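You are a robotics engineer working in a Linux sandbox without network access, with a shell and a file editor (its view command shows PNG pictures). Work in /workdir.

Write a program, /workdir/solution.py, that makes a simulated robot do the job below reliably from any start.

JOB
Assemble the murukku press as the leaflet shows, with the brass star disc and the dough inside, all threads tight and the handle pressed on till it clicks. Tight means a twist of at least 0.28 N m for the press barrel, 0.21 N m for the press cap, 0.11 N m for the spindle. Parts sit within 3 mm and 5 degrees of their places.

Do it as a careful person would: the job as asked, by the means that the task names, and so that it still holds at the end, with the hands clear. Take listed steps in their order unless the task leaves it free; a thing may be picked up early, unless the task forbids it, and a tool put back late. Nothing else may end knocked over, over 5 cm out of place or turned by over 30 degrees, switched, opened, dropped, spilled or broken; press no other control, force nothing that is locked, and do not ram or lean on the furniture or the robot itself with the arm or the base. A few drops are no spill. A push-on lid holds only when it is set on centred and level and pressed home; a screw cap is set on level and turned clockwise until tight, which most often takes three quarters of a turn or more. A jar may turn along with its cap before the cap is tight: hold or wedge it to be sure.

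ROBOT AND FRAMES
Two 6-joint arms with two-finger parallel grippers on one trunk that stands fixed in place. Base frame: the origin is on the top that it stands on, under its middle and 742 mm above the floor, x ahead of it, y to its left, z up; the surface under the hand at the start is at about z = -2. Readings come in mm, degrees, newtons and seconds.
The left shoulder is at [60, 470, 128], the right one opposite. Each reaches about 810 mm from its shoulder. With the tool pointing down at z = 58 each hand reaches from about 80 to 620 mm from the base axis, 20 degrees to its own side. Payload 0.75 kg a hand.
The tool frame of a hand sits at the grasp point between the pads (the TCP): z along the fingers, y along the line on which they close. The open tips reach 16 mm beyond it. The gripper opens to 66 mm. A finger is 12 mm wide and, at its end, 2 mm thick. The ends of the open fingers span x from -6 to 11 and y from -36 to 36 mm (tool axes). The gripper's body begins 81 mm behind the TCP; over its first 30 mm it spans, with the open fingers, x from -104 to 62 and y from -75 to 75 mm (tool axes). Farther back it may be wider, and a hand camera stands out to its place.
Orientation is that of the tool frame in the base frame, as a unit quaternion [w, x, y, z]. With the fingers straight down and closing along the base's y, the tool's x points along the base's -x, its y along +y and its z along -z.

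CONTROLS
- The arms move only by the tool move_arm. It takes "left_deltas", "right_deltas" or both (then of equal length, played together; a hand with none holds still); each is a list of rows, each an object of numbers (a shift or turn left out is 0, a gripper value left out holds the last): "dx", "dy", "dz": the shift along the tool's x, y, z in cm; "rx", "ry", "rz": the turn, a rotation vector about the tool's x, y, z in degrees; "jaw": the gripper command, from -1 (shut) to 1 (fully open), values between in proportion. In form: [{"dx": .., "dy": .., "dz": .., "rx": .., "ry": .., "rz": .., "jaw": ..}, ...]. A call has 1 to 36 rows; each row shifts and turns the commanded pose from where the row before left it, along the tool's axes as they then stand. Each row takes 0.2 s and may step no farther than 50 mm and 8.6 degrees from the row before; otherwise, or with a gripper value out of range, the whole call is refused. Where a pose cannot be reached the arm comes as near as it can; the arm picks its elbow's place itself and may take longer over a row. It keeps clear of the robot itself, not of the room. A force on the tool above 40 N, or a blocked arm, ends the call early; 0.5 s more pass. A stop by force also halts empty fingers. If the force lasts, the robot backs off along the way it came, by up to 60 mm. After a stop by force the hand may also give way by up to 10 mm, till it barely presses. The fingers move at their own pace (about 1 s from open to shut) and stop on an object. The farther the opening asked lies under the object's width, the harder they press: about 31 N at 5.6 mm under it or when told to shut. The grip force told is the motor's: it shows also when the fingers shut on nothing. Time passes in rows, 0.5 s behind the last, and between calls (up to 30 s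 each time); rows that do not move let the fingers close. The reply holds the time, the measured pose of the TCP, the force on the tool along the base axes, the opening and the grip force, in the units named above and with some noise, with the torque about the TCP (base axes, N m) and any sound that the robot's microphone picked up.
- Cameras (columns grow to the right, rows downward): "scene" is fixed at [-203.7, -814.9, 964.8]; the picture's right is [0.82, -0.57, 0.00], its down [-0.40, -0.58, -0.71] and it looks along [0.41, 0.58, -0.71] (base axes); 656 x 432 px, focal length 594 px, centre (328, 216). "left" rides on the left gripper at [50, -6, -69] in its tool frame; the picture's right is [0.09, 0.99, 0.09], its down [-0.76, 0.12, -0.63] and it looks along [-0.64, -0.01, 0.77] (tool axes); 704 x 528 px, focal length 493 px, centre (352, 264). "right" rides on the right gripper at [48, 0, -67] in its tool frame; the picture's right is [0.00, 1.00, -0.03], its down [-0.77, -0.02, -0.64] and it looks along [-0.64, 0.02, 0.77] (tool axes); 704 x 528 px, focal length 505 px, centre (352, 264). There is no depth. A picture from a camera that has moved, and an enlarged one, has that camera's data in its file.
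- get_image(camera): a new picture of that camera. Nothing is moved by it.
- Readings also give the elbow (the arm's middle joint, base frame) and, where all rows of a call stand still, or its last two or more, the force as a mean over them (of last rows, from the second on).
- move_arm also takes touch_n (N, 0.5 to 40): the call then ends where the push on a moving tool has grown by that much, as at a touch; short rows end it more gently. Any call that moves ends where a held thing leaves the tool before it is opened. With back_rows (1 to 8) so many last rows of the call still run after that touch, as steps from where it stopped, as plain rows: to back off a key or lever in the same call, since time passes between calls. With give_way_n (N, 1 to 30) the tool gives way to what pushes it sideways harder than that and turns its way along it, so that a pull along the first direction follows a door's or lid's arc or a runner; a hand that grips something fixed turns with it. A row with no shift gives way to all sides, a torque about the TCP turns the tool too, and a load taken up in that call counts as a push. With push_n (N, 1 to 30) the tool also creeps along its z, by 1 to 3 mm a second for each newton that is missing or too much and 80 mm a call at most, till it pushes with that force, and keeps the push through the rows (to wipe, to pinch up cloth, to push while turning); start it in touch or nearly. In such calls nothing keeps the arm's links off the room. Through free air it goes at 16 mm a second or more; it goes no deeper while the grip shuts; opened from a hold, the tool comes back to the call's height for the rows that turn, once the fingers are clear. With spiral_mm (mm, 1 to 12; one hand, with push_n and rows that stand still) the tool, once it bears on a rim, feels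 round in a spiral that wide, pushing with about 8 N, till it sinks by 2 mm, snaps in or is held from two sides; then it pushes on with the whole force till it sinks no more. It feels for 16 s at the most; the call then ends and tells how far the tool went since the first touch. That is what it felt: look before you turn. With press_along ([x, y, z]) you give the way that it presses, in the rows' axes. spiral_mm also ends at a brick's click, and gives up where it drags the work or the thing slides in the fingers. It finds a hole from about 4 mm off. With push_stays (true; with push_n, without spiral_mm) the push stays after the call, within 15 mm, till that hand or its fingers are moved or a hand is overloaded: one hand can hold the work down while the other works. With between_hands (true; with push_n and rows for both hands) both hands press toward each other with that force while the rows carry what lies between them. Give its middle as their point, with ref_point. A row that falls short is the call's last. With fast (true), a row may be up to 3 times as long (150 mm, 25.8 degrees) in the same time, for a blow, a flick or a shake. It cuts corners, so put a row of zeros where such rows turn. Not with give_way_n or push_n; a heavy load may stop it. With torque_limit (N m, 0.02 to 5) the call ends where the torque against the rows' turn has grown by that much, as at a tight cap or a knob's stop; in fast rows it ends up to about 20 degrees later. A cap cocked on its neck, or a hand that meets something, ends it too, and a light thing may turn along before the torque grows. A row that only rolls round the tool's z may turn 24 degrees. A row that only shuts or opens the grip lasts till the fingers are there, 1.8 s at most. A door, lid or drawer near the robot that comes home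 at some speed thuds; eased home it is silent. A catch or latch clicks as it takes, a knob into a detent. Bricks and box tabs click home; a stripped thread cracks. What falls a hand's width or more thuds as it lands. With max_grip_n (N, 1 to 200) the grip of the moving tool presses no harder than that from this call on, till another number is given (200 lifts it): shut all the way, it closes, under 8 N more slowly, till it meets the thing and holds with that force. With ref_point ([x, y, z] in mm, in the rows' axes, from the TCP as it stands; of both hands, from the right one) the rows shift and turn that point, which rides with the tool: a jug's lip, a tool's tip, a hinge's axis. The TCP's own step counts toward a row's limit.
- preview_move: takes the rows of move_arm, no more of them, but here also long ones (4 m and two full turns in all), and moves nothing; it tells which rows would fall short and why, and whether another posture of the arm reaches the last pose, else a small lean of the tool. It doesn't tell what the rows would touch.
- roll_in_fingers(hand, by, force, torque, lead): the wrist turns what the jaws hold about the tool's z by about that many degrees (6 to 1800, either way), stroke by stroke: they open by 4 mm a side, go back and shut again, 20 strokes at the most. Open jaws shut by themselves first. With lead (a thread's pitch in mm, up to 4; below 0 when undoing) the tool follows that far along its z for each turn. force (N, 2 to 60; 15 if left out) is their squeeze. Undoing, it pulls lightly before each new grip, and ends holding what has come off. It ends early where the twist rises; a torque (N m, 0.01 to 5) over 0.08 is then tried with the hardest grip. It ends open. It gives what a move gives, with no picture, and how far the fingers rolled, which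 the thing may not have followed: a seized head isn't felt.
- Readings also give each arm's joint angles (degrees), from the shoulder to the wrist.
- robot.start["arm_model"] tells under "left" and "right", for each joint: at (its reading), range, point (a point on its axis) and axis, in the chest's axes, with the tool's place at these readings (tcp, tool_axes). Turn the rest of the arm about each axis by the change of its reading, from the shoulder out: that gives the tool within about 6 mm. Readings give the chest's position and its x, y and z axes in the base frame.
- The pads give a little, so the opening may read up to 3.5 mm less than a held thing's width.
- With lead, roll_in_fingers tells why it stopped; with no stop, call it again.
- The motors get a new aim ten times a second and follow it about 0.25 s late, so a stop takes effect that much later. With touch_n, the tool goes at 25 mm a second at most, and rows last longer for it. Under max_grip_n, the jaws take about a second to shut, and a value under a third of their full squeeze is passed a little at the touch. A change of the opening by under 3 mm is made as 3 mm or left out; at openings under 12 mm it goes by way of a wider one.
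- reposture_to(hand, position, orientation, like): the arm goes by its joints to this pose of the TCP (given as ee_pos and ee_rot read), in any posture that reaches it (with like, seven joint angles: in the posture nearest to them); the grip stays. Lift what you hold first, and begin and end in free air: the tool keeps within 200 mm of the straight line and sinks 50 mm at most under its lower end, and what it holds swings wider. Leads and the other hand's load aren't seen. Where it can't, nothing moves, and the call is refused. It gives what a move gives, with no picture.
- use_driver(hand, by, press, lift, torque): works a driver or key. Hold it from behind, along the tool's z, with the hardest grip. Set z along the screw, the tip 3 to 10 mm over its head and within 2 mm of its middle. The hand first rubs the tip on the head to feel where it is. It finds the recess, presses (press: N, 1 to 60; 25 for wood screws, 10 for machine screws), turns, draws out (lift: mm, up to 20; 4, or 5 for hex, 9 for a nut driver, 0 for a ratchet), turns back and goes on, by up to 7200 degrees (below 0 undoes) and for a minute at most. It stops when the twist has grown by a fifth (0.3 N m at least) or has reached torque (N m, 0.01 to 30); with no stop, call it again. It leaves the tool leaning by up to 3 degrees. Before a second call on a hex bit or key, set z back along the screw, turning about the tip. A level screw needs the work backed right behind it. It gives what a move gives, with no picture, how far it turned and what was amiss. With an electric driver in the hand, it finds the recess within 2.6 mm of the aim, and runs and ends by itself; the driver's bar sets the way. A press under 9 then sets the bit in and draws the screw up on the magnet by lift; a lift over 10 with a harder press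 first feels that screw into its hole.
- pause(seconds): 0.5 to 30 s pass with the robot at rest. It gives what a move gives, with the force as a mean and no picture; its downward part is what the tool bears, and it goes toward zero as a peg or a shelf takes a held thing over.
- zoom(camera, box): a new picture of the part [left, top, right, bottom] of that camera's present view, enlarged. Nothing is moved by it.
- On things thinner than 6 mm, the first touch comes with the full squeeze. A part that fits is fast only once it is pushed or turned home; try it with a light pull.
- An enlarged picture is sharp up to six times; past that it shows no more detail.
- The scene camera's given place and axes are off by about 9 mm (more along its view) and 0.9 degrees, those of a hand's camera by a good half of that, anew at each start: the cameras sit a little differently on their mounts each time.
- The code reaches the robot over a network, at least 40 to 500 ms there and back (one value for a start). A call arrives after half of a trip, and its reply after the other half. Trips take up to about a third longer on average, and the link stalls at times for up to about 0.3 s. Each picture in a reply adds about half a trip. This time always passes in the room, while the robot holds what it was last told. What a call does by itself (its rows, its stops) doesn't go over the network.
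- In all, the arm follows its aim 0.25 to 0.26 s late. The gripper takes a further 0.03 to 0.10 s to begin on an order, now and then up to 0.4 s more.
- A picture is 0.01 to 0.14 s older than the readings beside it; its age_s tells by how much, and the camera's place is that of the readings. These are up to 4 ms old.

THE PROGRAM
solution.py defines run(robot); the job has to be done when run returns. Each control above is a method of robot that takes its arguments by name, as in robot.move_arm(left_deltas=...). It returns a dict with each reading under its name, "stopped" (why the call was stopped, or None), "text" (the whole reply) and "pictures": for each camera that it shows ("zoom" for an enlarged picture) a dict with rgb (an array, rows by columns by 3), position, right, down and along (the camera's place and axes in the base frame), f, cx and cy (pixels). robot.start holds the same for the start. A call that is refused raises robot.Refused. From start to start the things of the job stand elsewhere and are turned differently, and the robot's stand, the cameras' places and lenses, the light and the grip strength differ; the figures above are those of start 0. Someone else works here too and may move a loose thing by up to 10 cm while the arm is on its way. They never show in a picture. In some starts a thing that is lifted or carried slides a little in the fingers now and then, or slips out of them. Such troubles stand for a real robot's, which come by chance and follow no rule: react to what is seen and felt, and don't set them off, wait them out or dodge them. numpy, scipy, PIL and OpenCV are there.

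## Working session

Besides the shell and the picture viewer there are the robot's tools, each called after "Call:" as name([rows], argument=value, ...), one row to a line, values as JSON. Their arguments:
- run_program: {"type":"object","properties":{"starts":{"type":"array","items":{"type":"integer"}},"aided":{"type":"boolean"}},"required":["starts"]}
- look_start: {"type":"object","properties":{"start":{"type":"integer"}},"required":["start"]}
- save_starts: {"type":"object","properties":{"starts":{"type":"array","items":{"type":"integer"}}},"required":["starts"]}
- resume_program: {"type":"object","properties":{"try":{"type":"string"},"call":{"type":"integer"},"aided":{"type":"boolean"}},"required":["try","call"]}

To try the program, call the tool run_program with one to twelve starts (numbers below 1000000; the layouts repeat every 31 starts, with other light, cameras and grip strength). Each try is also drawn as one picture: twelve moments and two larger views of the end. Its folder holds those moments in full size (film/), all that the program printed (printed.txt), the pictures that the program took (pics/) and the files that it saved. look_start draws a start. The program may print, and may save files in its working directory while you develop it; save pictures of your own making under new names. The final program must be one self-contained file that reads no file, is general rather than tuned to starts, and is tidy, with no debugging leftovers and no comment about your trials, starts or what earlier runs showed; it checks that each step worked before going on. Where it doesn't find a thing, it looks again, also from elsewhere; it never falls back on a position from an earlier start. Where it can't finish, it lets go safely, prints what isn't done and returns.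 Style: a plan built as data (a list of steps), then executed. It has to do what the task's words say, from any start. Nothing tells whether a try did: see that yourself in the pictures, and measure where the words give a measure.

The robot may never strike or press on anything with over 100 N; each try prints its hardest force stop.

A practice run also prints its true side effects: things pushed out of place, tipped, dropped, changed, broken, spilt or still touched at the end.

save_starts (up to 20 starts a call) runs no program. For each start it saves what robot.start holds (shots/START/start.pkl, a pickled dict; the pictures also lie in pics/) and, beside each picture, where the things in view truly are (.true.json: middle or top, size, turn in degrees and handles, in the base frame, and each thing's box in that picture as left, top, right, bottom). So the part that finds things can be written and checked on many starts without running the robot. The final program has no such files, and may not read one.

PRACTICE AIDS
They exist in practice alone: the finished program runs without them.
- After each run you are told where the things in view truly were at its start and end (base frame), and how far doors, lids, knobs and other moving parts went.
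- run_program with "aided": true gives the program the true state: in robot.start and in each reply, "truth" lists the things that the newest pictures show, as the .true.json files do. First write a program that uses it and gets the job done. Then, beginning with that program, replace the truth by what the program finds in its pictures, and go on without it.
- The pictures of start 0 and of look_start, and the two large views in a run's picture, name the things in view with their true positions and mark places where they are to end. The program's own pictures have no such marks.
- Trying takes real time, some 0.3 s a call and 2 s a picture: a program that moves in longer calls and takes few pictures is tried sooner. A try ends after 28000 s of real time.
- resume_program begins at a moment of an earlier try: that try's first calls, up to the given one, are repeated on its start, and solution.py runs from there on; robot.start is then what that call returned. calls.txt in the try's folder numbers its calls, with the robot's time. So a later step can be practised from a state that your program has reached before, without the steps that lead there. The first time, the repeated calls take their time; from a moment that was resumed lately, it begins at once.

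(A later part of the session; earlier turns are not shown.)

```bash
cd /workdir && sed -n 312,326p src/d_arm.py && python tools/build.py dev && cat tools/show.sh tools/ovs.sh tools/ck.py && wc -l tools/devtail.py
```

```text
    def dip(self, point, depth, force):
        """Lower a point of the tool by the shoulder alone, the elbow braced against what it meets."""
        lever = flat_distance(apply(self.tool, point), self.shoulder)
        drive = SHOULDER + 0.5 * ELBOW
        braced = self.aim + (drive - self.drive) * self.lag
        self.drive = drive
        swing = depth / lever / RAD + force * lever / 1000 / STIFFNESS[1]
        self.command([(self.aim + braced) / 2,
                      *(braced + angle * SHOULDER for angle in np.linspace(0, swing, int(abs(swing) / 0.2) + 2))])

    def pressing(self, force):
        """How far the aims of shoulder and elbow have to lead for the tool to press down with force."""
        T, axes, hinges = self.true_chain(self.q)
        torques = np.cross(axes, (T[:3, 3] - hinges) / 1000) @ (-force * UP)
None
#!/bin/bash
# show.sh RUN_startN FROMSTEP [calls] : log from a step on
f=$(ls -d /workdir/runs/$1)/log.txt
sed -n "/^===== ${2:-0} /,/^===== ${TO:-99} /p" $f | grep -v "^   #.*\(get_image\|zoom\)" | grep -v "^  File\|^    [a-z~^]\|^     \|^Traceback" | { if [ -z "$3" ]; then grep -v "^   #.*[^']$" ; else cat; fi; } | sed "s/move_a {'\(left\|right\)_deltas': /mv /; s/ sag \[.*//; s/ slack \[[^]]*\]//; s/array//; s/  */ /g; s/\[ /[/g; s/ 0\./ ./g; s/-0\./-./g" | cut -c1-${W:-200}
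#!/bin/bash
# ovs.sh RUN PATTERN [B] [A]: overlay files round the first log line matching PATTERN
f=/workdir/runs/$1; n=$(grep -n -m1 -- "$2" $f/log.txt | cut -d: -f1)
{ head -$n $f/log.txt | grep get_image | tail -n ${3:-1}; tail -n +$n $f/log.txt | grep get_image | head -n ${4:-0}; } | sed 's/ *#\([0-9]*\).*/\1/' | while read k; do g=$(printf "$f/ov_%04d_obs.jpg" $k); [ -f $g ] && echo $g; done
exec(open('/workdir/tools/lib.py').read())
def load(f):
    f=glob.glob('/workdir/runs/'+f)[0]
    st=re.search(r'start(\d+)',f)[1]; g=f'/workdir/shots/{st}/start.pkl'; FAKE=type('R',(),dict(start=pickle.load(open(g,'rb')) if os.path.exists(g) else None))
    def im(g): return cv2.imread(g if os.path.exists(g) and g.startswith('/workdir/runs') else os.path.join(os.path.dirname(f),os.path.basename(g)),-1)
    class U(pickle.Unpickler):
        def persistent_load(s, i): return FAKE if i[0]=='robot' else im(i[1]) if i[0]=='image' else globals()[i[1]] if i[0]=='class' else next(p for p in PARTS if p.name==i[1])
    return U(open(f,'rb')).load()[1]
139 tools/devtail.py
```

Call:
run_program(starts=[2,0,20,4], aided=true)

```text
start 2: the program ran to its end; ended at 771 s after 371 calls; force stops 0; side effects: none; picture: runs/036_start2/film.png
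truly, at the start (base frame, mm): press tripod middle [351.0, -43.0, 29.0], turned -161.0 degrees; star disc middle [242.0, 211.0, 5.0], turned 101.0 degrees; dough roll middle [367.0, 288.0, 24.0], turned 29.0 degrees; piston middle [285.0, -291.0, 7.0], turned 103.0 degrees; press barrel middle [366.0, 183.0, 37.0], turned -47.0 degrees; press cap middle [419.0, -227.0, 9.0], turned 124.0 degrees; spindle middle [458.0, -344.0, 44.0], turned -40.0 degrees; wooden handle middle [320.0, -383.0, 4.0], turned -164.0 degrees; disc tray middle [315.0, 259.0, -2.0], turned -93.0 degrees; noodle disc middle [243.0, 313.0, 5.0], turned -93.0 degrees; murukku press leaflet middle [604.0, 23.0, 124.0], turned -84.0 degrees; spindle tray middle [373.0, -309.0, 8.0], turned -76.0 degrees
truly, at the end (base frame, mm): press tripod middle [172.0, -91.0, 29.0], turned -126.0 degrees; dough roll middle [159.0, -80.0, 88.0], turned -18.0 degrees; piston middle [158.0, -81.0, 128.0], turned 149.0 degrees; press barrel middle [158.0, -81.0, 101.0], turned -70.0 degrees; press cap middle [418.0, -226.0, 9.0], turned 123.0 degrees; spindle middle [458.0, -344.0, 44.0], turned -40.0 degrees; wooden handle middle [320.0, -383.0, 4.0], turned -164.0 degrees; disc tray middle [315.0, 259.0, -2.0], turned -93.0 degrees; spindle tray middle [373.0, -309.0, 8.0], turned -76.0 degrees; napkin middle [359.0, -570.0, 14.0], its own corners [[359.0, -552.0, -8.0], [357.0, -671.0, 0.0], [395.0, -684.0, -8.0], [426.0, -448.0, -8.0]], 30% lying open
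set the cap on the barrel: the barrel is not to be seen
set the cap on the barrel: the barrel is not to be seen
set the cap on the barrel: the barrel is not to be seen
set the cap on the barrel: the barrel is not to be seen
Not done: set the cap on the barrel

start 0: the program ran to its end; ended at 905 s after 535 calls; force stops 0; side effects: none; picture: runs/036_start0/film.png
truly, at the start (base frame, mm): press tripod middle [327.0, -34.0, 33.0], turned -82.0 degrees; star disc middle [309.0, 179.0, 12.0], turned -117.0 degrees; dough roll middle [423.0, 260.0, 29.0], turned 95.0 degrees; piston middle [220.0, -301.0, 13.0], turned 76.0 degrees; press barrel middle [435.0, 182.0, 41.0], turned 63.0 degrees; press cap middle [393.0, -322.0, 14.0], turned 6.0 degrees; spindle middle [354.0, -408.0, 47.0], turned 29.0 degrees; wooden handle middle [257.0, -385.0, 10.0], turned 164.0 degrees; disc tray middle [380.0, 222.0, 4.0], turned -97.0 degrees; noodle disc middle [316.0, 280.0, 12.0], turned -97.0 degrees; spindle tray middle [303.0, -367.0, 13.0], turned -97.0 degrees; murukku press leaflet middle [626.0, -109.0, 130.0], turned -94.0 degrees
truly, at the end (base frame, mm): press tripod middle [185.0, -90.0, 33.0], turned -111.0 degrees; dough roll middle [169.0, -83.0, 88.0], turned 43.0 degrees; press barrel middle [169.0, -84.0, 101.0], turned -178.0 degrees; press cap middle [169.0, -84.0, 146.0], turned -72.0 degrees; spindle middle [169.0, -84.0, 181.0], turned -109.0 degrees; wooden handle middle [169.0, -84.0, 224.0], turned -101.0 degrees; spindle tray middle [303.0, -367.0, 13.0], turned -97.0 degrees; noodle disc middle [318.0, 282.0, 12.0], turned -97.0 degrees; disc tray middle [382.0, 223.0, 4.0], turned -97.0 degrees; napkin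 middle [293.0, -615.0, 21.0], its own corners [[296.0, -596.0, -2.0], [274.0, -713.0, 6.0], [309.0, -733.0, -2.0], [380.0, -505.0, -2.0]], 30% lying open
ok 535 calls; real 1248 s

start 20: the program ran to its end; ended at 947 s after 635 calls; force stops 2, the hardest at 40 N; side effects: none; picture: runs/036_start20/film.png
truly, at the start (base frame, mm): press tripod middle [369.0, -39.0, 40.0], turned -173.0 degrees; star disc middle [201.0, 182.0, 12.0], turned 109.0 degrees; dough roll middle [348.0, 267.0, 33.0], turned 6.0 degrees; piston middle [210.0, -281.0, 15.0], turned -173.0 degrees; press barrel middle [345.0, 200.0, 48.0], turned -9.0 degrees; press cap middle [371.0, -246.0, 17.0], turned -65.0 degrees; spindle middle [389.0, -355.0, 55.0], turned 156.0 degrees; wooden handle middle [253.0, -386.0, 12.0], turned 179.0 degrees; disc tray middle [268.0, 235.0, 4.0], turned -84.0 degrees; murukku press leaflet middle [560.0, -100.0, 131.0], turned -87.0 degrees; spindle tray middle [300.0, -310.0, 16.0], turned -81.0 degrees; noodle disc middle [189.0, 274.0, 12.0], turned -84.0 degrees
truly, at the end (base frame, mm): press tripod middle [165.0, -87.0, 40.0], turned -115.0 degrees; dough roll middle [147.0, -77.0, 103.0], turned -41.0 degrees; press barrel middle [148.0, -79.0, 118.0], turned -7.0 degrees; press cap middle [148.0, -79.0, 171.0], turned 37.0 degrees; spindle middle [148.0, -79.0, 235.0], turned -147.0 degrees; wooden handle middle [253.0, -386.0, 12.0], turned 179.0 degrees; noodle disc middle [189.0, 274.0, 12.0], turned -84.0 degrees; spindle tray middle [300.0, -310.0, 16.0], turned -81.0 degrees; disc tray middle [268.0, 235.0, 4.0], turned -84.0 degrees; napkin middle [279.0, -629.0, 21.0], its own corners [[280.0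, -610.0, -1.0], [269.0, -729.0, 6.0], [306.0, -745.0, -1.0], [354.0, -512.0, -1.0]], 30% lying open; murukku press leaflet middle [560.0, -100.0, 131.0], turned -87.0 degrees
lay the piston on the dough: the piston has been moved
set the spindle into the cap: the spindle does not sit right
set the spindle into the cap: the spindle does not sit right
set the spindle into the cap: the spindle does not sit right
set the spindle into the cap: stopped in row 2 (right hand): the force on the tool passed its limit at 40 N (the readings are from
Not done: set the spindle into the cap

start 4: the program ran to its end; ended at 1741 s after 1108 calls; force stops 0; side effects: none; picture: runs/036_start4/film.png
truly, at the start (base frame, mm): press tripod middle [414.0, 16.0, 39.0], turned 159.0 degrees; star disc middle [295.0, 317.0, 10.0], turned -117.0 degrees; dough roll middle [438.0, 355.0, 32.0], turned -128.0 degrees; piston middle [220.0, -182.0, 15.0], turned -51.0 degrees; press barrel middle [425.0, 256.0, 47.0], turned -96.0 degrees; press cap middle [406.0, -185.0, 16.0], turned -42.0 degrees; spindle middle [368.0, -309.0, 54.0], turned -69.0 degrees; wooden handle middle [255.0, -295.0, 11.0], turned 153.0 degrees; spindle tray middle [321.0, -241.0, 16.0], turned -96.0 degrees; disc tray middle [379.0, 348.0, 3.0], turned -107.0 degrees; noodle disc middle [328.0, 418.0, 10.0], turned -107.0 degrees; murukku press leaflet middle [633.0, 139.0, 130.0], turned -94.0 degrees
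truly, at the end (base frame, mm): press tripod middle [129.0, -103.0, 39.0], turned 149.0 degrees; dough roll middle [138.0, -86.0, 102.0], turned 161.0 degrees; piston middle [138.0, -87.0, 146.0], turned -12.0 degrees; press barrel middle [139.0, -86.0, 116.0], turned -170.0 degrees; press cap middle [139.0, -86.0, 169.0], turned 59.0 degrees; spindle middle [324.0, -175.0, 12.0], turned -38.0 degrees; wooden handle middle [251.0, -310.0, 11.0], turned 157.0 degrees; noodle disc middle [328.0, 418.0, 10.0], turned -107.0 degrees; spindle tray middle [312.0, -253.0, 16.0], turned -91.0 degrees; disc tray middle [379.0, 348.0, 3.0], turned -107.0 degrees; napkin middle [294.0, -513.0, 20.0], its own corners [[296.0, -494.0, -2.0], [276.0, -612.0, 6.0], [311.0, -630.0, -2.0], [378.0, -402.0, -2.0]], 30% lying open
put the dough into the barrel: the dough does not sit right
set the spindle into the cap: the spindle does not find its place on the cap
set the spindle into the cap: the spindle does not find its place on the cap
set the spindle into the cap: the spindle does not find its place on the cap
set the spindle into the cap: the spindle does not find its place on the cap
Not done: set the spindle into the cap
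```

View /workdir/runs/036_start0/film.png

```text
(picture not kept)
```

```bash
cd /workdir && W=170 tools/show.sh 036_start0 5 | grep -v "^ *seen\|settled" | head -150
```

```text
===== 5 put the dough into the barrel
 LOAD dough foot [21.56 .23 50.98] lean [-25.86 -.55] moved [-.51 -1.58 -.51] q .93 .93 1 vs truth (([-2.87, -1.69, -.04]), 1)
 LOAD dough foot [21.72 .14 50.86] lean [-25.96 -.47] moved [0.17 -.09 -.12] q .93 .93 1 vs truth (([-2.66, -1.63, -.01]), 1)
 LOAD dough foot [21.82 .14 50.78] lean [-26.02 -.48] moved [0.09 . -.07] q .95 .95 1 vs truth (([-3.06, -1.26, -.64]), 0)
 DIP 9.2 [0.7 -.03 -.49]
 LOAD dough foot [21.81 .13 50.79] lean [-26.01 -.46] moved [-.01 -.01 . ] q .92 .92 1 vs truth (([-3.5 , -.99, -.72]), 0)
 DIP 11.1 [0.73 -.98 -11.37]
 MOVED dough roll [169.0, -81.0, 128.0] [166.0, -77.0, 88.0] 0
 INSPECT dough proud 2.43 tilt 2.0 [164.25 -79.16 62.39] moved [-.09 3.39] vs truth (([-2.25, -2.02, 1.37]), 0) tripod yaw -107.0
== checkpoint s5 226 real 550 s
===== 6 lay the piston on the dough
 LOAD piston foot [3.79 .02 31.05] lean [0.52 -.44] moved [0.32 -.02 3.73] q .74 .96 2 vs truth (([-2.6 , -2.73, .39]), 1)
 LOAD piston foot [3.81 .03 31.04] lean [0.48 -.54] moved [0.02 .01 -.01] q .95 .95 1 vs truth (([-2.96, -2.36, .45]), 0)
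 LOAD piston foot [3.81 .05 31.01] lean [0.45 -.63] moved [0. .02 -.03] q .91 .91 1 vs truth (([-2.39, -2.17, .58]), 0)
 DIP 10.4 [-.02 .45 -12.57]
 INSPECT piston proud 1.35 tilt .2 [163.82 -82.11 115.28] moved [-.8 .53] vs truth (([-3.16, -2.14, .28]), 0) tripod yaw -107.0
== checkpoint s6 247 real 603 s
===== 7 set the cap on the barrel
 LOAD cap foot [1.35 .19 29.76] lean [-.47 -.54] moved [0.55 -.35 -.84] q .85 1.0 3 vs truth (([-2.83, -2.45, -.15]), 1)
 LOAD cap foot [1.35 .17 29.79] lean [-.45 -.44] moved [-. -.03 .03] q .91 .91 1 vs truth (([-3.31, -2.81, .02]), 1)
 LOAD cap foot [1.35 .16 29.8 ] lean [-.45 -.41] moved [0. -.01 . ] q .92 .92 1 vs truth (([-2.49, -2.35, .56]), 0)
 DIP 2.6 [0.52 -1.41 -.87]
 MOVED press cap [168.0, -81.0, 154.0] [167.0, -81.0, 151.0] 0
 INSPECT cap proud -1.04 tilt .5 [164.39 -83.09 137.75] moved [-.2 -.67] vs truth (([-2.6 , -1.98, -.25]), 0) tripod yaw -107.0
== checkpoint s7 276 real 668 s
===== 8 screw the cap tight
 STROKE False -117..162 [164.01 -82.84 166.62] [1.19 -1.53 -1.64] 25.0 m.01 .11 .03 .05 .05 .08 .07 .10 .09 .06 .09
 STROKE False -138..169 [165.15 -83.88 167.35] [-.21 .03 -2.23] 25.0 .05 .09 .11 .05 .10 .05 .05 .07 .03 .06 .03
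 STROKE False -131..149 [164.81 -84.4 164.47] [0.71 -.45 -1.4 ] 25.0 .08 .11 .06 .06 .07 .04 .07 .11 .06 .08
 STROKE True -152..-125 [165.29 -84.67 162.98] [-.1 -.03 -.11] 25.0 .33 m.32
 INSPECT cap proud -.28 tilt .3 [165.03 -85.18 133.43] moved [-.22 -.43] vs truth (([-2.98, -2.1 , -.57]), 0) tripod yaw -109.0
== checkpoint s8 347 real 837 s
===== 9 set the spindle into the cap
 LOAD spindle foot [0.05 -1.2 80.82] lean [0.34 .9 ] moved [0.08 -.89 .37] q .82 .87 2 vs truth (([-2.4 , -2.03, .44]), 1)
 LOAD spindle foot [0.12 -1.29 80.84] lean [0.25 .99] moved [0.07 -.09 .02] q .82 .84 28 vs truth (([-2.92, -2.4 , .35]), 1)
 LOAD spindle foot [0.13 -1.12 80.77] lean [0.25 .89] moved [0.01 .17 -.07] q .88 .88 1 vs truth (([-2.38, -1.83, -.25]), 0)
 DIP 8.2 [-. -.33 -8.98]
 INSPECT spindle proud -.48 tilt .2 [165.19 -84.94 152.26] moved [-.07 .07] vs truth (([-2.85, -1.77, .26]), 0) tripod yaw -109.0
== checkpoint s9 382 real 912 s
===== 10 screw the spindle tight
 STROKE False -151..156 [164.66 -86.16 230.93] [1.83 -.69 -4.37] 21.0 m.04 .04 .04 .03 .04 -.02 .06 .04 .04 .04 .03 .04
 STROKE False -159..148 [166.27 -86.72 229.56] [0.09 .27 -3.97] 21.0 .06 .05 .04 -.02 -.01 .05 -.01 .05 .05 .03 .04
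 STROKE False -151..156 [166.45 -85.84 225.58] [-.1 -.28 -4.57] 21.0 .04 .02 .03 .03 .02 .04 .06 .05 .04 .08 .03
 STROKE False -159..148 [165.75 -87.5 220.7 ] [1.18 .06 -4.16] 21.0 .03 -.00 .04 .07 .05 .05 .04 .06 .03 .03 .06
 STROKE True -152..-90 [165.4 -88.17 218.58] [-.48 .78 -1.49] 21.0 .03 .23 m.17 .31 m.29
 INSPECT spindle proud -1.74 tilt .2 [166.24 -86.77 135.56] moved [1.14 1.11] vs truth (([-2.72, -2.58, -.44]), 0) tripod yaw -110.0
== checkpoint s10 476 real 1129 s
===== 11 set the handle on the spindle
 LOAD handle foot [3.99 .1 18.06] lean [-.16 -.48] moved [0.56 .01 -.67] q .57 .94 3 vs truth (([-3.16, -2.26, 1.42]), 1)
 LOAD handle foot [4.04 .2 18.04] lean [-.3 -1. ] moved [0.05 .1 -.03] q .9 .9 1 vs truth (([-3.17, -2.53, .91]), 1)
 LOAD handle foot [4.49 .29 17.51] lean [-.61 -1.13] moved [0.45 .09 -.52] q .94 .94 1 vs truth (([-3.49, -3. , 1.48]), 1)
 DIP 8.8 [0.74 1.45 -10.04]
 INSPECT handle proud -1.02 tilt .8 [166.01 -87.27 216.82] moved [-.22 -.72] vs truth (([-2.88, -3.2 , -.18]), 0) tripod yaw -111.0
== checkpoint s11 511 real 1198 s
===== 12 press the handle on till it clicks
 DIP 3.3 [0.17 .71 -2.95]
 MISSED handle 526
== checkpoint miss 526 real 1220 s
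 MISSED handle 528
== checkpoint miss 528 real 1226 s
 MISSED handle 530
== checkpoint miss 530 real 1234 s
 MISSED handle 532
== checkpoint miss 532 real 1241 s
 INSPECT handle proud -.85 tilt 1.2 [166.51 -87.13 216.02] moved [0.3 .02] vs truth (([-2.64, -3.02, 1.02]), 0) tripod yaw -111.0
== checkpoint s12 534 real 1244 s
===== 13 take the hands clear
== checkpoint s13 535 real 1248 s
!! ok 535 calls; real 1248 s
```

```bash
cd /workdir && W=170 TO=8 tools/show.sh 036_start2 6 | grep -v "settled" | head -50; echo; W=170 tools/show.sh 036_start20 9 | grep -v "^ *seen\|settled" | head -70
```

```text
===== 6 lay the piston on the dough
 seen piston:0.96/1.0 | cost 146.7 s .985 table -8.3 new [] .5s
 LOAD piston foot [2.03 -.08 26.29] lean [0.68 -.33] moved [0.05 -.04 -.09] q .96 .96 1 vs truth (([3.3 , 2.76, 1.94]), 1)
 seen barrel:0.99/0.6 | cost 148.2 s .985 table -8.3 new [] 1.4s
 LOAD piston foot [2.04 -.09 26.29] lean [0.7 -.43] moved [0.01 -.01 . ] q .97 .97 1 vs truth (([3.68, 3.25, 1.96]), 1)
 LOAD piston foot [2.08 -.1 26.25] lean [0.69 -.33] moved [0.04 -.02 -.04] q .91 .91 1 vs truth (([3.91, 2.86, 2.19]), 0)
 DIP 9.8 [0.05 -.26 -8.48]
 seen barrel:1.00/0.8 piston:0.94/0.8 | cost 148.2 s .985 table -8.3 new [] .5s
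 INSPECT piston proud 1.86 tilt .2 [161.72 -77.87 118.13] moved [0.55 .16] vs truth (([3.76, 3.12, 1.13]), 0) tripod yaw -126.0
== checkpoint s6 243 real 595 s
===== 7 set the cap on the barrel
 seen cap:0.99/1.0 | cost 150.4 s .984 table -8.2 new [] .5s
 LOAD cap foot [1.86 -.23 32.38] lean [0.06 .02] moved [0.24 -1.02 .15] q .84 .97 3 vs truth (([3.54, 2.53, .58]), 1)
 seen | cost 150.4 s .984 table -8.2 new [] 1.4s
 MISSED barrel 258
== checkpoint miss 258 real 629 s
 LOAD cap foot [2.01 -.15 32.27] lean [-.04 -.09] moved [0.15 .08 -.11] q .86 .86 1 vs truth (([4.07, 2.71, .73]), 0)
 seen | cost 150.4 s .984 table -8.2 new [] .7s
 MISSED barrel 260
== checkpoint miss 260 real 636 s
 LOAD cap foot [1.91 -.21 32.34] lean [0.14 .11] moved [-.1 -.06 .07] q .84 .99 3 vs truth (([4.25, 3.66, .53]), 1)
 seen | cost 150.4 s .984 table -8.2 new [] .7s
 MISSED barrel 262
== checkpoint miss 262 real 644 s
 LOAD cap foot [2. -.14 32.22] lean [0.01 -.2 ] moved [0.09 .07 -.11] q .86 .86 1 vs truth (([3.59, 1.95, .59]), 1)
 seen | cost 150.4 s .984 table -8.2 new [] .4s
 MISSED barrel 264
== checkpoint miss 264 real 652 s
 LOAD cap foot [1.79 -.24 32.44] lean [0.26 .23] moved [-.21 -.1 .21] q .83 .98 3 vs truth (([4.05, 3.17, .79]), 1)
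 seen | cost 150.4 s .984 table -8.2 new [] 1.3s
 MISSED barrel 266
 LOAD cap foot [2.01 -.17 32.26] lean [-.1 -.08] moved [0.22 .07 -.17] q .86 .86 1 vs truth (([4.55, 2.99, 1.48]), 1)
 seen | cost 150.4 s .984 table -8.2 new [] .4s
 MISSED barrel 268
 LOAD cap foot [1.95 -.16 32.29] lean [0.1 .1] moved [-.06 .01 .02] q .83 1.0 3 vs truth (([4.71, 3.81, .96]), 1)
 seen tripod:0.90/0.6 | cost 151.6 s .984 table -8.2 new [] 1.1s
 MISSED barrel 270
 LOAD cap foot [1.65 -.3 32.57] lean [0.31 .38] moved [-.3 -.14 .28] q .79 .96 3 vs truth (([3.91, 3.36, .78]), 1)
 seen | cost 151.6 s .984 table -8.2 new [] 1.1s
 MISSED barrel 272
 LOAD cap foot [1.97 -.14 32.28] lean [-.07 -.03] moved [0.32 .16 -.28] q .9 .9 1 vs truth (([5.03, 2.14, 1.02]), 2)
 seen tripod:0.92/0.7 | cost 152.3 s .984 table -8.2 new [] .8s
 MISSED barrel 274
 LOAD cap foot [1.91 -.2 32.33] lean [0.13 .11] moved [-.06 -.06 .05] q .83 .99 3 vs truth (([4.94, 2.94, 1.36]), 1)
 seen | cost 152.3 s .984 table -8.2 new [] .1s
 MISSED barrel 276
 LOAD cap foot [1.93 -.13 32.29] lean [-.05 .06] moved [0.02 .07 -.04] q .79 .96 3 vs truth (([3.67, 2.59, .08]), 1)
 seen | cost 152.3 s .984 table -8.2 new [] .1s
 MISSED barrel 278
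 LOAD cap foot [1.99 -.12 32.27] lean [-.09 -.1 ] moved [0.06 .01 -.02] q .85 .97 3 vs truth (([3.19, 2.33, .26]), 0)

===== 9 set the spindle into the cap
 MISSED spindle 430
== checkpoint miss 430 real 994 s
 LOAD spindle foot [-.15 -.33 91.28] lean [0.39 .2 ] moved [-.53 .01 -.09] q .74 .81 28 vs truth (([0.11, -3.31, 1.52]), 1)
 LOAD spindle foot [-.47 -.24 92.47] lean [0.16 -.16] moved [-.32 .09 1.2 ] q .74 .82 28 vs truth (([0.37, -1.93, .71]), 2)
 LOAD spindle foot [0.6 -.24 90.98] lean [0.06 -. ] moved [1.07 . -1.49] q .8 .92 5 vs truth (([-.35, -2.09, 1.74]), 1)
 LOAD spindle foot [1.86 -.32 90.92] lean [-.72 .04] moved [1.26 -.07 -.06] q .77 .88 5 vs truth (([0.56, -3.18, 1.32]), 0)
 LOAD spindle foot [-.01 -.33 91.27] lean [0.26 .25] moved [-1.87 -.01 .35] q .71 .8 28 vs truth (([-.55, -2.31, 1.77]), 1)
 DIP 8.0 [-.23 -1.08 -6.53]
 INSPECT spindle proud 4.41 tilt .4 [146.9 -85.54 183.56] moved [-.62 -.3 ] vs truth (([-.09, -3.23, 1.56]), 0) tripod yaw -115.0
!! set the spindle into the cap: the spindle does not sit right
 INSPECT spindle proud 4.42 tilt .5 [147.28 -85.87 183.6 ] moved [0.08 -.92] vs truth (([0.2 , -3.44, 1.6 ]), 0) tripod yaw -115.0
 MOVED dough roll [145.0, -84.0, 103.0] [146.0, -81.0, 103.0] 0
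 LOAD spindle foot [-1.77 .01 90. ] lean [2.27 .18] moved [-2.41 .17 -.14] q .81 .87 2 vs truth (([-.73, -2.94, 2.52]), 1)
 LOAD spindle foot [-1.99 .07 90.72] lean [2.15 .08] moved [-.22 .06 .72] q .83 .91 2 vs truth (([0.29, -2.61, 2.43]), 4)
 LOAD spindle foot [-2.04 .04 90.79] lean [2.16 .07] moved [-.05 -.03 .07] q .8 .88 2 vs truth (([-.42, -2.17, 1.13]), 1)
 DIP 8.6 [0.07 -.11 -6.62]
 INSPECT spindle proud 4.99 tilt .3 [148.01 -83.59 184.06] moved [0.1 .84] vs truth (([-.19, -2.39, 2.06]), 0) tripod yaw -115.0
!! set the spindle into the cap: the spindle does not sit right
 INSPECT spindle proud 4.46 tilt .6 [147.65 -84.07 183.57] moved [-.51 -1.2 ] vs truth (([-.43, -2.54, 1.56]), 0) tripod yaw -115.0
 MOVED dough roll [146.0, -81.0, 103.0] [147.0, -78.0, 103.0] 0
 LOAD spindle foot [-.59 .06 93.33] lean [0.69 -.04] moved [-.87 .23 .39] q .81 .85 2 vs truth (([-.21, -3.06, 1.37]), 0)
 LOAD spindle foot [-.97 .21 94.55] lean [0.48 -.43] moved [-.38 .15 1.23] q .78 .87 3 vs truth (([0.36, -2.27, 1.03]), 3)
 LOAD spindle foot [-.06 .11 93.51] lean [0.31 -.25] moved [0.91 -.1 -1.04] q .79 .84 28 vs truth (([-.15, -2.29, 1.51]), 0)
 LOAD spindle foot [-1.04 .2 94.61] lean [0.42 -.41] moved [-.98 .09 1.09] q .77 .88 9 vs truth (([0.49, -1.55, .59]), 0)
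 LOAD spindle foot [-.64 .09 93.68] lean [0.63 -.21] moved [0.4 -.11 -.93] q .76 .86 28 vs truth (([-.43, -2.62, 1.35]), 1)
 DIP 7.8 [0.51 -.37 -6.2 ]
 INSPECT spindle proud 4.78 tilt .5 [147.78 -82.9 183.89] moved [-.33 -.35] vs truth (([-.23, -3.45, 1.89]), 0) tripod yaw -115.0
!! set the spindle into the cap: the spindle does not sit right
 INSPECT spindle proud 4.27 tilt .3 [147.99 -81.95 183.4 ] moved [-.15 -.12] vs truth (([-.13, -2.76, 1.4 ]), 0) tripod yaw -115.0
 LOAD spindle foot [-.45 .11 92.23] lean [0.26 .08] moved [-.5 .16 .31] q .82 .9 8 vs truth (([-.33, -3.03, 1.75]), 0)
 LOAD spindle foot [-.38 .25 92.4 ] lean [0.14 -.23] moved [0.07 .14 .17] q .85 .85 28 vs truth (([0.12, -1.92, 2.27]), 3)
 LOAD spindle foot [-.17 .21 92.18] lean [0.05 -.18] moved [0.21 -.04 -.22] q .85 .85 28 vs truth (([-.42, -2.76, 1.75]), 1)
 DIP 7.3 [0.28 -.31 -5.08]
 LOAD spindle foot [1.09 .35 92.27] lean [-.62 -.19] moved [1.26 .14 .09] q .76 .86 2 vs truth (([-.34, -3.62, 1.72]), 1)
 LOAD spindle foot [-1.8 .5 93.07] lean [0.94 -.23] moved [-2.89 .14 .8 ] q .69 .85 9 vs truth (([0.37, -1.7 , .95]), 1)
 LOAD spindle foot [-1.61 .57 92.42] lean [1.09 -.45] moved [0.19 .07 -.65] q .8 .8 28 vs truth (([0.03, -2. , 1.87]), 1)
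 DIP 9.4 [0.49 -.07 -7.24]
 LOAD spindle foot [-2.14 .75 92.37] lean [1.55 -.56] moved [-.53 .18 -.05] q .79 .8 28 vs truth (([0.39, -2.26, 1.13]), 0)
 DIP 8.7 [-.92 -1.36 -6.54]
 LOAD spindle foot [-3.77 .7 93.76] lean [2.12 -.85] moved [-1.63 -.05 1.39] q .75 .82 28 vs truth (([-.29, -2.2 , .36]), 0)
 LOAD spindle foot [-1.91 .67 92.41] lean [1.58 -.74] moved [1.87 -.03 -1.36] q .77 .87 5 vs truth (([0.02, -3.15, 1.19]), 1)
 LOAD spindle foot [0.04 .71 92.14] lean [0.42 -.78] moved [1.95 .03 -.27] q .77 .84 28 vs truth (([-.66, -4.08, 2.38]), 0)
 DIP 7.9 [0.44 .25 -4.74]
 MOVED press tripod [166.0, -87.0, 40.0] [165.0, -83.0, 42.0] 0
 MOVED star disc [147.0, -79.0, 71.0] [147.0, -75.0, 73.0] 0
 MOVED dough roll [147.0, -77.0, 104.0] [146.0, -74.0, 106.0] 0
 MOVED piston [147.0, -78.0, 148.0] [146.0, -75.0, 150.0] 0
 MOVED press barrel [148.0, -78.0, 119.0] [147.0, -75.0, 120.0] 0
 MOVED press cap [147.0, -78.0, 171.0] [147.0, -75.0, 173.0] 0
 LOAD spindle foot [-1.71 .48 92.65] lean [1.5 -.3] moved [-1.75 -.23 .52] q .79 .86 28 vs truth (([0.21, -2.1 , 1.92]), 0)
 MOVED press tripod [165.0, -85.0, 40.0] [163.0, -90.0, 43.0] 1
 MOVED star disc [147.0, -77.0, 71.0] [145.0, -81.0, 75.0] 1
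 MOVED dough roll [147.0, -76.0, 104.0] [145.0, -80.0, 107.0] 1
 MOVED piston [147.0, -77.0, 148.0] [145.0, -80.0, 151.0] 1
 MOVED press barrel [147.0, -77.0, 118.0] [146.0, -81.0, 122.0] 1
 MOVED press cap [147.0, -77.0, 171.0] [146.0, -80.0, 175.0] 1
 MOVED press tripod [163.0, -90.0, 43.0] [165.0, -87.0, 47.0] 0
 MOVED star disc [145.0, -81.0, 75.0] [147.0, -79.0, 78.0] 0
 MOVED dough roll [145.0, -80.0, 107.0] [147.0, -77.0, 110.0] 0
 MOVED piston [145.0, -80.0, 151.0] [147.0, -79.0, 155.0] 0
 MOVED press barrel [146.0, -81.0, 122.0] [147.0, -79.0, 125.0] 0
 MOVED press cap [146.0, -80.0, 175.0] [147.0, -79.0, 178.0] 0
 LOAD spindle foot [-2.17 .34 92.81] lean [1.77 -.25] moved [-.46 -.13 .16] q .81 .83 28 vs truth (([-.44, -2.44, 1.46]), 0)
 MOVED press tripod [165.0, -87.0, 47.0] [165.0, -87.0, 40.0] 1
 MOVED star disc [147.0, -79.0, 78.0] [147.0, -79.0, 71.0] 1
 MOVED dough roll [147.0, -77.0, 110.0] [147.0, -77.0, 104.0] 1
 MOVED piston [147.0, -79.0, 155.0] [148.0, -78.0, 148.0] 1
 MOVED press barrel [147.0, -79.0, 125.0] [148.0, -78.0, 119.0] 1
 MOVED press cap [148.0, -79.0, 178.0] [148.0, -78.0, 172.0] 1
```

```bash
cd /workdir && W=170 tools/show.sh 036_start20 5 | grep "INSPECT\|STROKE\|!!\|=====" | head -30; W=170 tools/show.sh 036_start20 9 c | tail -42 | grep -v MOVED; echo; W=170 tools/show.sh 036_start4 5 | grep "INSPECT\|STROKE\|!!\|=====" | head -30;  W=170 tools/show.sh 036_start4 9 | grep  "DIP\|MOVED" | head -24
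```

```text
===== 5 put the dough into the barrel
 INSPECT dough proud 3.17 tilt 1.1 [146.03 -84.69 75.08] moved [-2.57 2.11] vs truth (([-.15, -1.19, 3.08]), 0) tripod yaw -115.0
===== 6 lay the piston on the dough
!! lay the piston on the dough: the piston has been moved
 INSPECT piston proud 2.21 tilt .2 [147.6 -84.31 136.67] moved [0. .16] vs truth (([0.64, -2.34, 1.67]), 0) tripod yaw -115.0
===== 7 set the cap on the barrel
 INSPECT cap proud .61 tilt .4 [147.38 -84.87 163.66] moved [-.23 -.59] vs truth (([0.43, -2.78, 1.66]), 0) tripod yaw -115.0
===== 8 screw the cap tight
 STROKE False -121..158 [147.24 -84.71 197.88] [0.21 .39 -2.09] 29.4 m.04 .11 .05 .05 .07 .07 .04 .07 .03 .07 .06
 STROKE False -142..165 [147.53 -84.23 195.94] [-.28 .13 -1.91] 29.4 .05 .08 .07 .04 .07 .11 .05 .06 .05 .04 .06
 STROKE False -135..144 [147.83 -84.17 194.34] [-.52 .25 -1.98] 29.4 .11 .08 .06 .08 .10 .07 .11 .10 .07 .08
 STROKE True -156..11 [148.04 -83.92 192.18] [-.9 -.8 -1.07] 29.4 .08 .06 .10 .08 .09 .33 m.31
 INSPECT cap proud .44 tilt .5 [147.42 -85.32 157.6 ] moved [-.16 -.99] vs truth (([0.46, -3.2 , 1.6 ]), 0) tripod yaw -115.0
===== 9 set the spindle into the cap
 INSPECT spindle proud 4.41 tilt .4 [146.9 -85.54 183.56] moved [-.62 -.3 ] vs truth (([-.09, -3.23, 1.56]), 0) tripod yaw -115.0
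!! set the spindle into the cap: the spindle does not sit right
 INSPECT spindle proud 4.42 tilt .5 [147.28 -85.87 183.6 ] moved [0.08 -.92] vs truth (([0.2 , -3.44, 1.6 ]), 0) tripod yaw -115.0
 INSPECT spindle proud 4.99 tilt .3 [148.01 -83.59 184.06] moved [0.1 .84] vs truth (([-.19, -2.39, 2.06]), 0) tripod yaw -115.0
!! set the spindle into the cap: the spindle does not sit right
 INSPECT spindle proud 4.46 tilt .6 [147.65 -84.07 183.57] moved [-.51 -1.2 ] vs truth (([-.43, -2.54, 1.56]), 0) tripod yaw -115.0
 INSPECT spindle proud 4.78 tilt .5 [147.78 -82.9 183.89] moved [-.33 -.35] vs truth (([-.23, -3.45, 1.89]), 0) tripod yaw -115.0
!! set the spindle into the cap: the spindle does not sit right
 INSPECT spindle proud 4.27 tilt .3 [147.99 -81.95 183.4 ] moved [-.15 -.12] vs truth (([-.13, -2.76, 1.4 ]), 0) tripod yaw -115.0
!! set the spindle into the cap: stopped in row 2 (right hand): the force on the tool passed its limit at 40 N (the readings are from after the stop); the commanded pose 
!! Not done: set the spindle into the cap
 #623 t928 mv 4} p[142.1, -75.3, 285.7] F[0.9, 7.0, -24.8] M[0.45, -.03, -.01] o24.9 g32.9 
 #624 t929 mv 2} p[141.3, -77.1, 284.1] F[5.4, 16.8, -11.3] M[0.07, .03, .01] o24.9 g32.6 
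 #625 t930 mv 2} p[141.2, -75.6, 285.3] F[-3.5, -20.0, -28.2] M[-.15, .05, .03] o24.9 g32.9 
 #626 t931 mv 2} p[141.9, -75.8, 285.2] F[-1.3, 4.5, -10.0] M[-.09, .0, -.09] o24.9 g33.1 
 settled 3 calls, miss [-.06 -.28 3.49 -.2 .13 -.19]
 LOAD spindle foot [-3.6 .18 92.75] lean [2.8 -.37] moved [0.03 .02 -.17] q .81 .9 2 vs truth (([0.47, -2.6 , 2.14]), 0)
 #628 t934 mv 10} p[142.2, -74.3, 279.0] F[-4.5, -20.5, -20.0] M[0.55, -.05, -.01] o24.9 g33.0 
 DIP 8.7 [0.09 .06 -6.03]
 #629 t935 mv 4} p[142.1, -74.0, 281.8] F[3.8, 15.9, -19.0] M[0.08, .03, -.05] o24.9 g33.2 
 #630 t936 mv 2} p[142.6, -73.8, 281.2] F[8.1, 37.2, -5.2] M[0.54, .05, .07] o24.9 g33.0 
 #631 t937 mv 2} p[143.0, -75.0, 279.0] F[-2.5, -10.3, -9.5] M[0.55, -.05, -.01] o24.9 g33.2 STOP:stopped in row 2 (right hand): the force on the tool passed its limit at
!! set the spindle into the cap: stopped in row 2 (right hand): the force on the tool passed its limit at 40 N (the readings are from after the stop); the commanded pose 
 #632 t938 mv 2} p[143.5, -74.7, 279.5] F[2.8, 12.8, -16.4] M[-.24, .0, -.03] o24.9 g33.3 ['stops so far: 1, the hardest at 40 N']
!! Not done: set the spindle into the cap
GIVE UP
 #633 t939 mv 6} p[143.5, -73.8, 279.3] F[-4.6, -16.5, -12.9] M[0.48, -.05, .05] o24.9 g33.3 STOP:stopped in row 3 (right hand): the force on the tool passed its limit at
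 #634 t941 mv 2, 'max_grip_n': 200.0} p[143.9, -73.3, 281.7] F[-1.3, -7.8, -5.1] M[0.12, .02, .0] o65.7 g0.1 ['stops so far: 2, the hardest at 40 N']
 #635 t947 mv 26} p[236.7, -332.6, 231.6] F[8.0, 7.3, 3.6] M[0.17, -.38, -.05] o65.7 g0.1 ['stops so far: 2, the hardest at 40 N']

===== 5 put the dough into the barrel
 INSPECT dough proud 3.21 tilt 9.0 [139.17 -75.91 74.44] moved [1.31 7.07] vs truth (([0.94, 4.71, 3.08]), 0) tripod yaw 150.0
!! put the dough into the barrel: the dough does not sit right
 INSPECT dough proud 2.95 tilt 1.4 [137.37 -82.35 74.23] moved [-.16 .66] vs truth (([0.1 , 1.99, 3.22]), 0) tripod yaw 150.0
===== 6 lay the piston on the dough
 INSPECT piston proud 1.60 tilt .4 [136.67 -82.8 135.27] moved [-.49 .46] vs truth (([-.3 , 1.13, 2.27]), 0) tripod yaw 150.0
===== 7 set the cap on the barrel
 INSPECT cap proud .06 tilt .4 [136.13 -83.92 162.51] moved [-.46 -.55] vs truth (([-.83, 1.18, 1.51]), 0) tripod yaw 150.0
===== 8 screw the cap tight
 STROKE False -116..164 [135.48 -83.61 194.99] [1.04 -.58 -1.69] 28.9 m-.00 .09 .05 .04 .11 .07 .10 .07 .08 .07 .14
 STROKE False -136..144 [135.83 -83.65 193.69] [1.59 -.72 -2.24] 28.9 .07 .11 .09 .07 .06 .08 .09 .07 .07 .06
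 STROKE False -156..151 [136.49 -84.51 192.9 ] [0.84 -.27 -2.08] 28.9 .07 .09 .09 .04 .05 .07 .08 .06 .05 .10 .09
 STROKE True -149..53 [136.79 -84.18 190.62] [0.47 .56 -1.59] 29.2 .06 .07 .11 .09 .10 .07 .18 .29 m.31
 INSPECT cap proud -.57 tilt .3 [136.79 -84.34 156.02] moved [-.26 -.43] vs truth (([-1.21, .72, 1.02]), 0) tripod yaw 149.0
===== 9 set the spindle into the cap
!! set the spindle into the cap: the spindle does not find its place on the cap
!! set the spindle into the cap: the spindle does not find its place on the cap
!! set the spindle into the cap: the spindle does not find its place on the cap
!! set the spindle into the cap: the spindle does not find its place on the cap
!! Not done: set the spindle into the cap
 DIP 8.8 [-1.07 -.88 -3.2 ]
 DIP 7.4 [-.01 -.98 -2.09]
 DIP 7.0 [-.54 -.55 -2.17]
 DIP 8.5 [0.56 -.84 -3.04]
 DIP 6.3 [0.23 .72 -1.51]
 DIP 7.5 [1.07 .49 -3. ]
 DIP 8.5 [-.16 1.16 -3.59]
 DIP 7.5 [0.4 .46 -2.32]
 DIP 6.0 [0.27 .05 -.5 ]
 DIP 9.0 [1.71 -1.6 -3.56]
 DIP 7.6 [-.21 1.44 -2.3 ]
 DIP 8.6 [0.97 1.87 -3.43]
 DIP 7.8 [-.48 .14 -2.97]
 DIP 7.2 [-2.35 -.27 -2.56]
 DIP 8.7 [-.07 -.33 -3.42]
 DIP 8.3 [-.76 1.87 -4.59]
 DIP 7.7 [-.22 .1 -2.44]
 DIP 8.7 [0.41 -.7 -3.04]
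 DIP 8.8 [1.46 .31 -3.65]
 DIP 7.3 [1.33 .48 -2.21]
 DIP 8.7 [0.21 1.18 -3.71]
 DIP 9.1 [-.23 .75 -3.45]
 DIP 6.7 [-.44 -1.74 -1.56]
 DIP 7.5 [0.16 1.63 -4.26]
```

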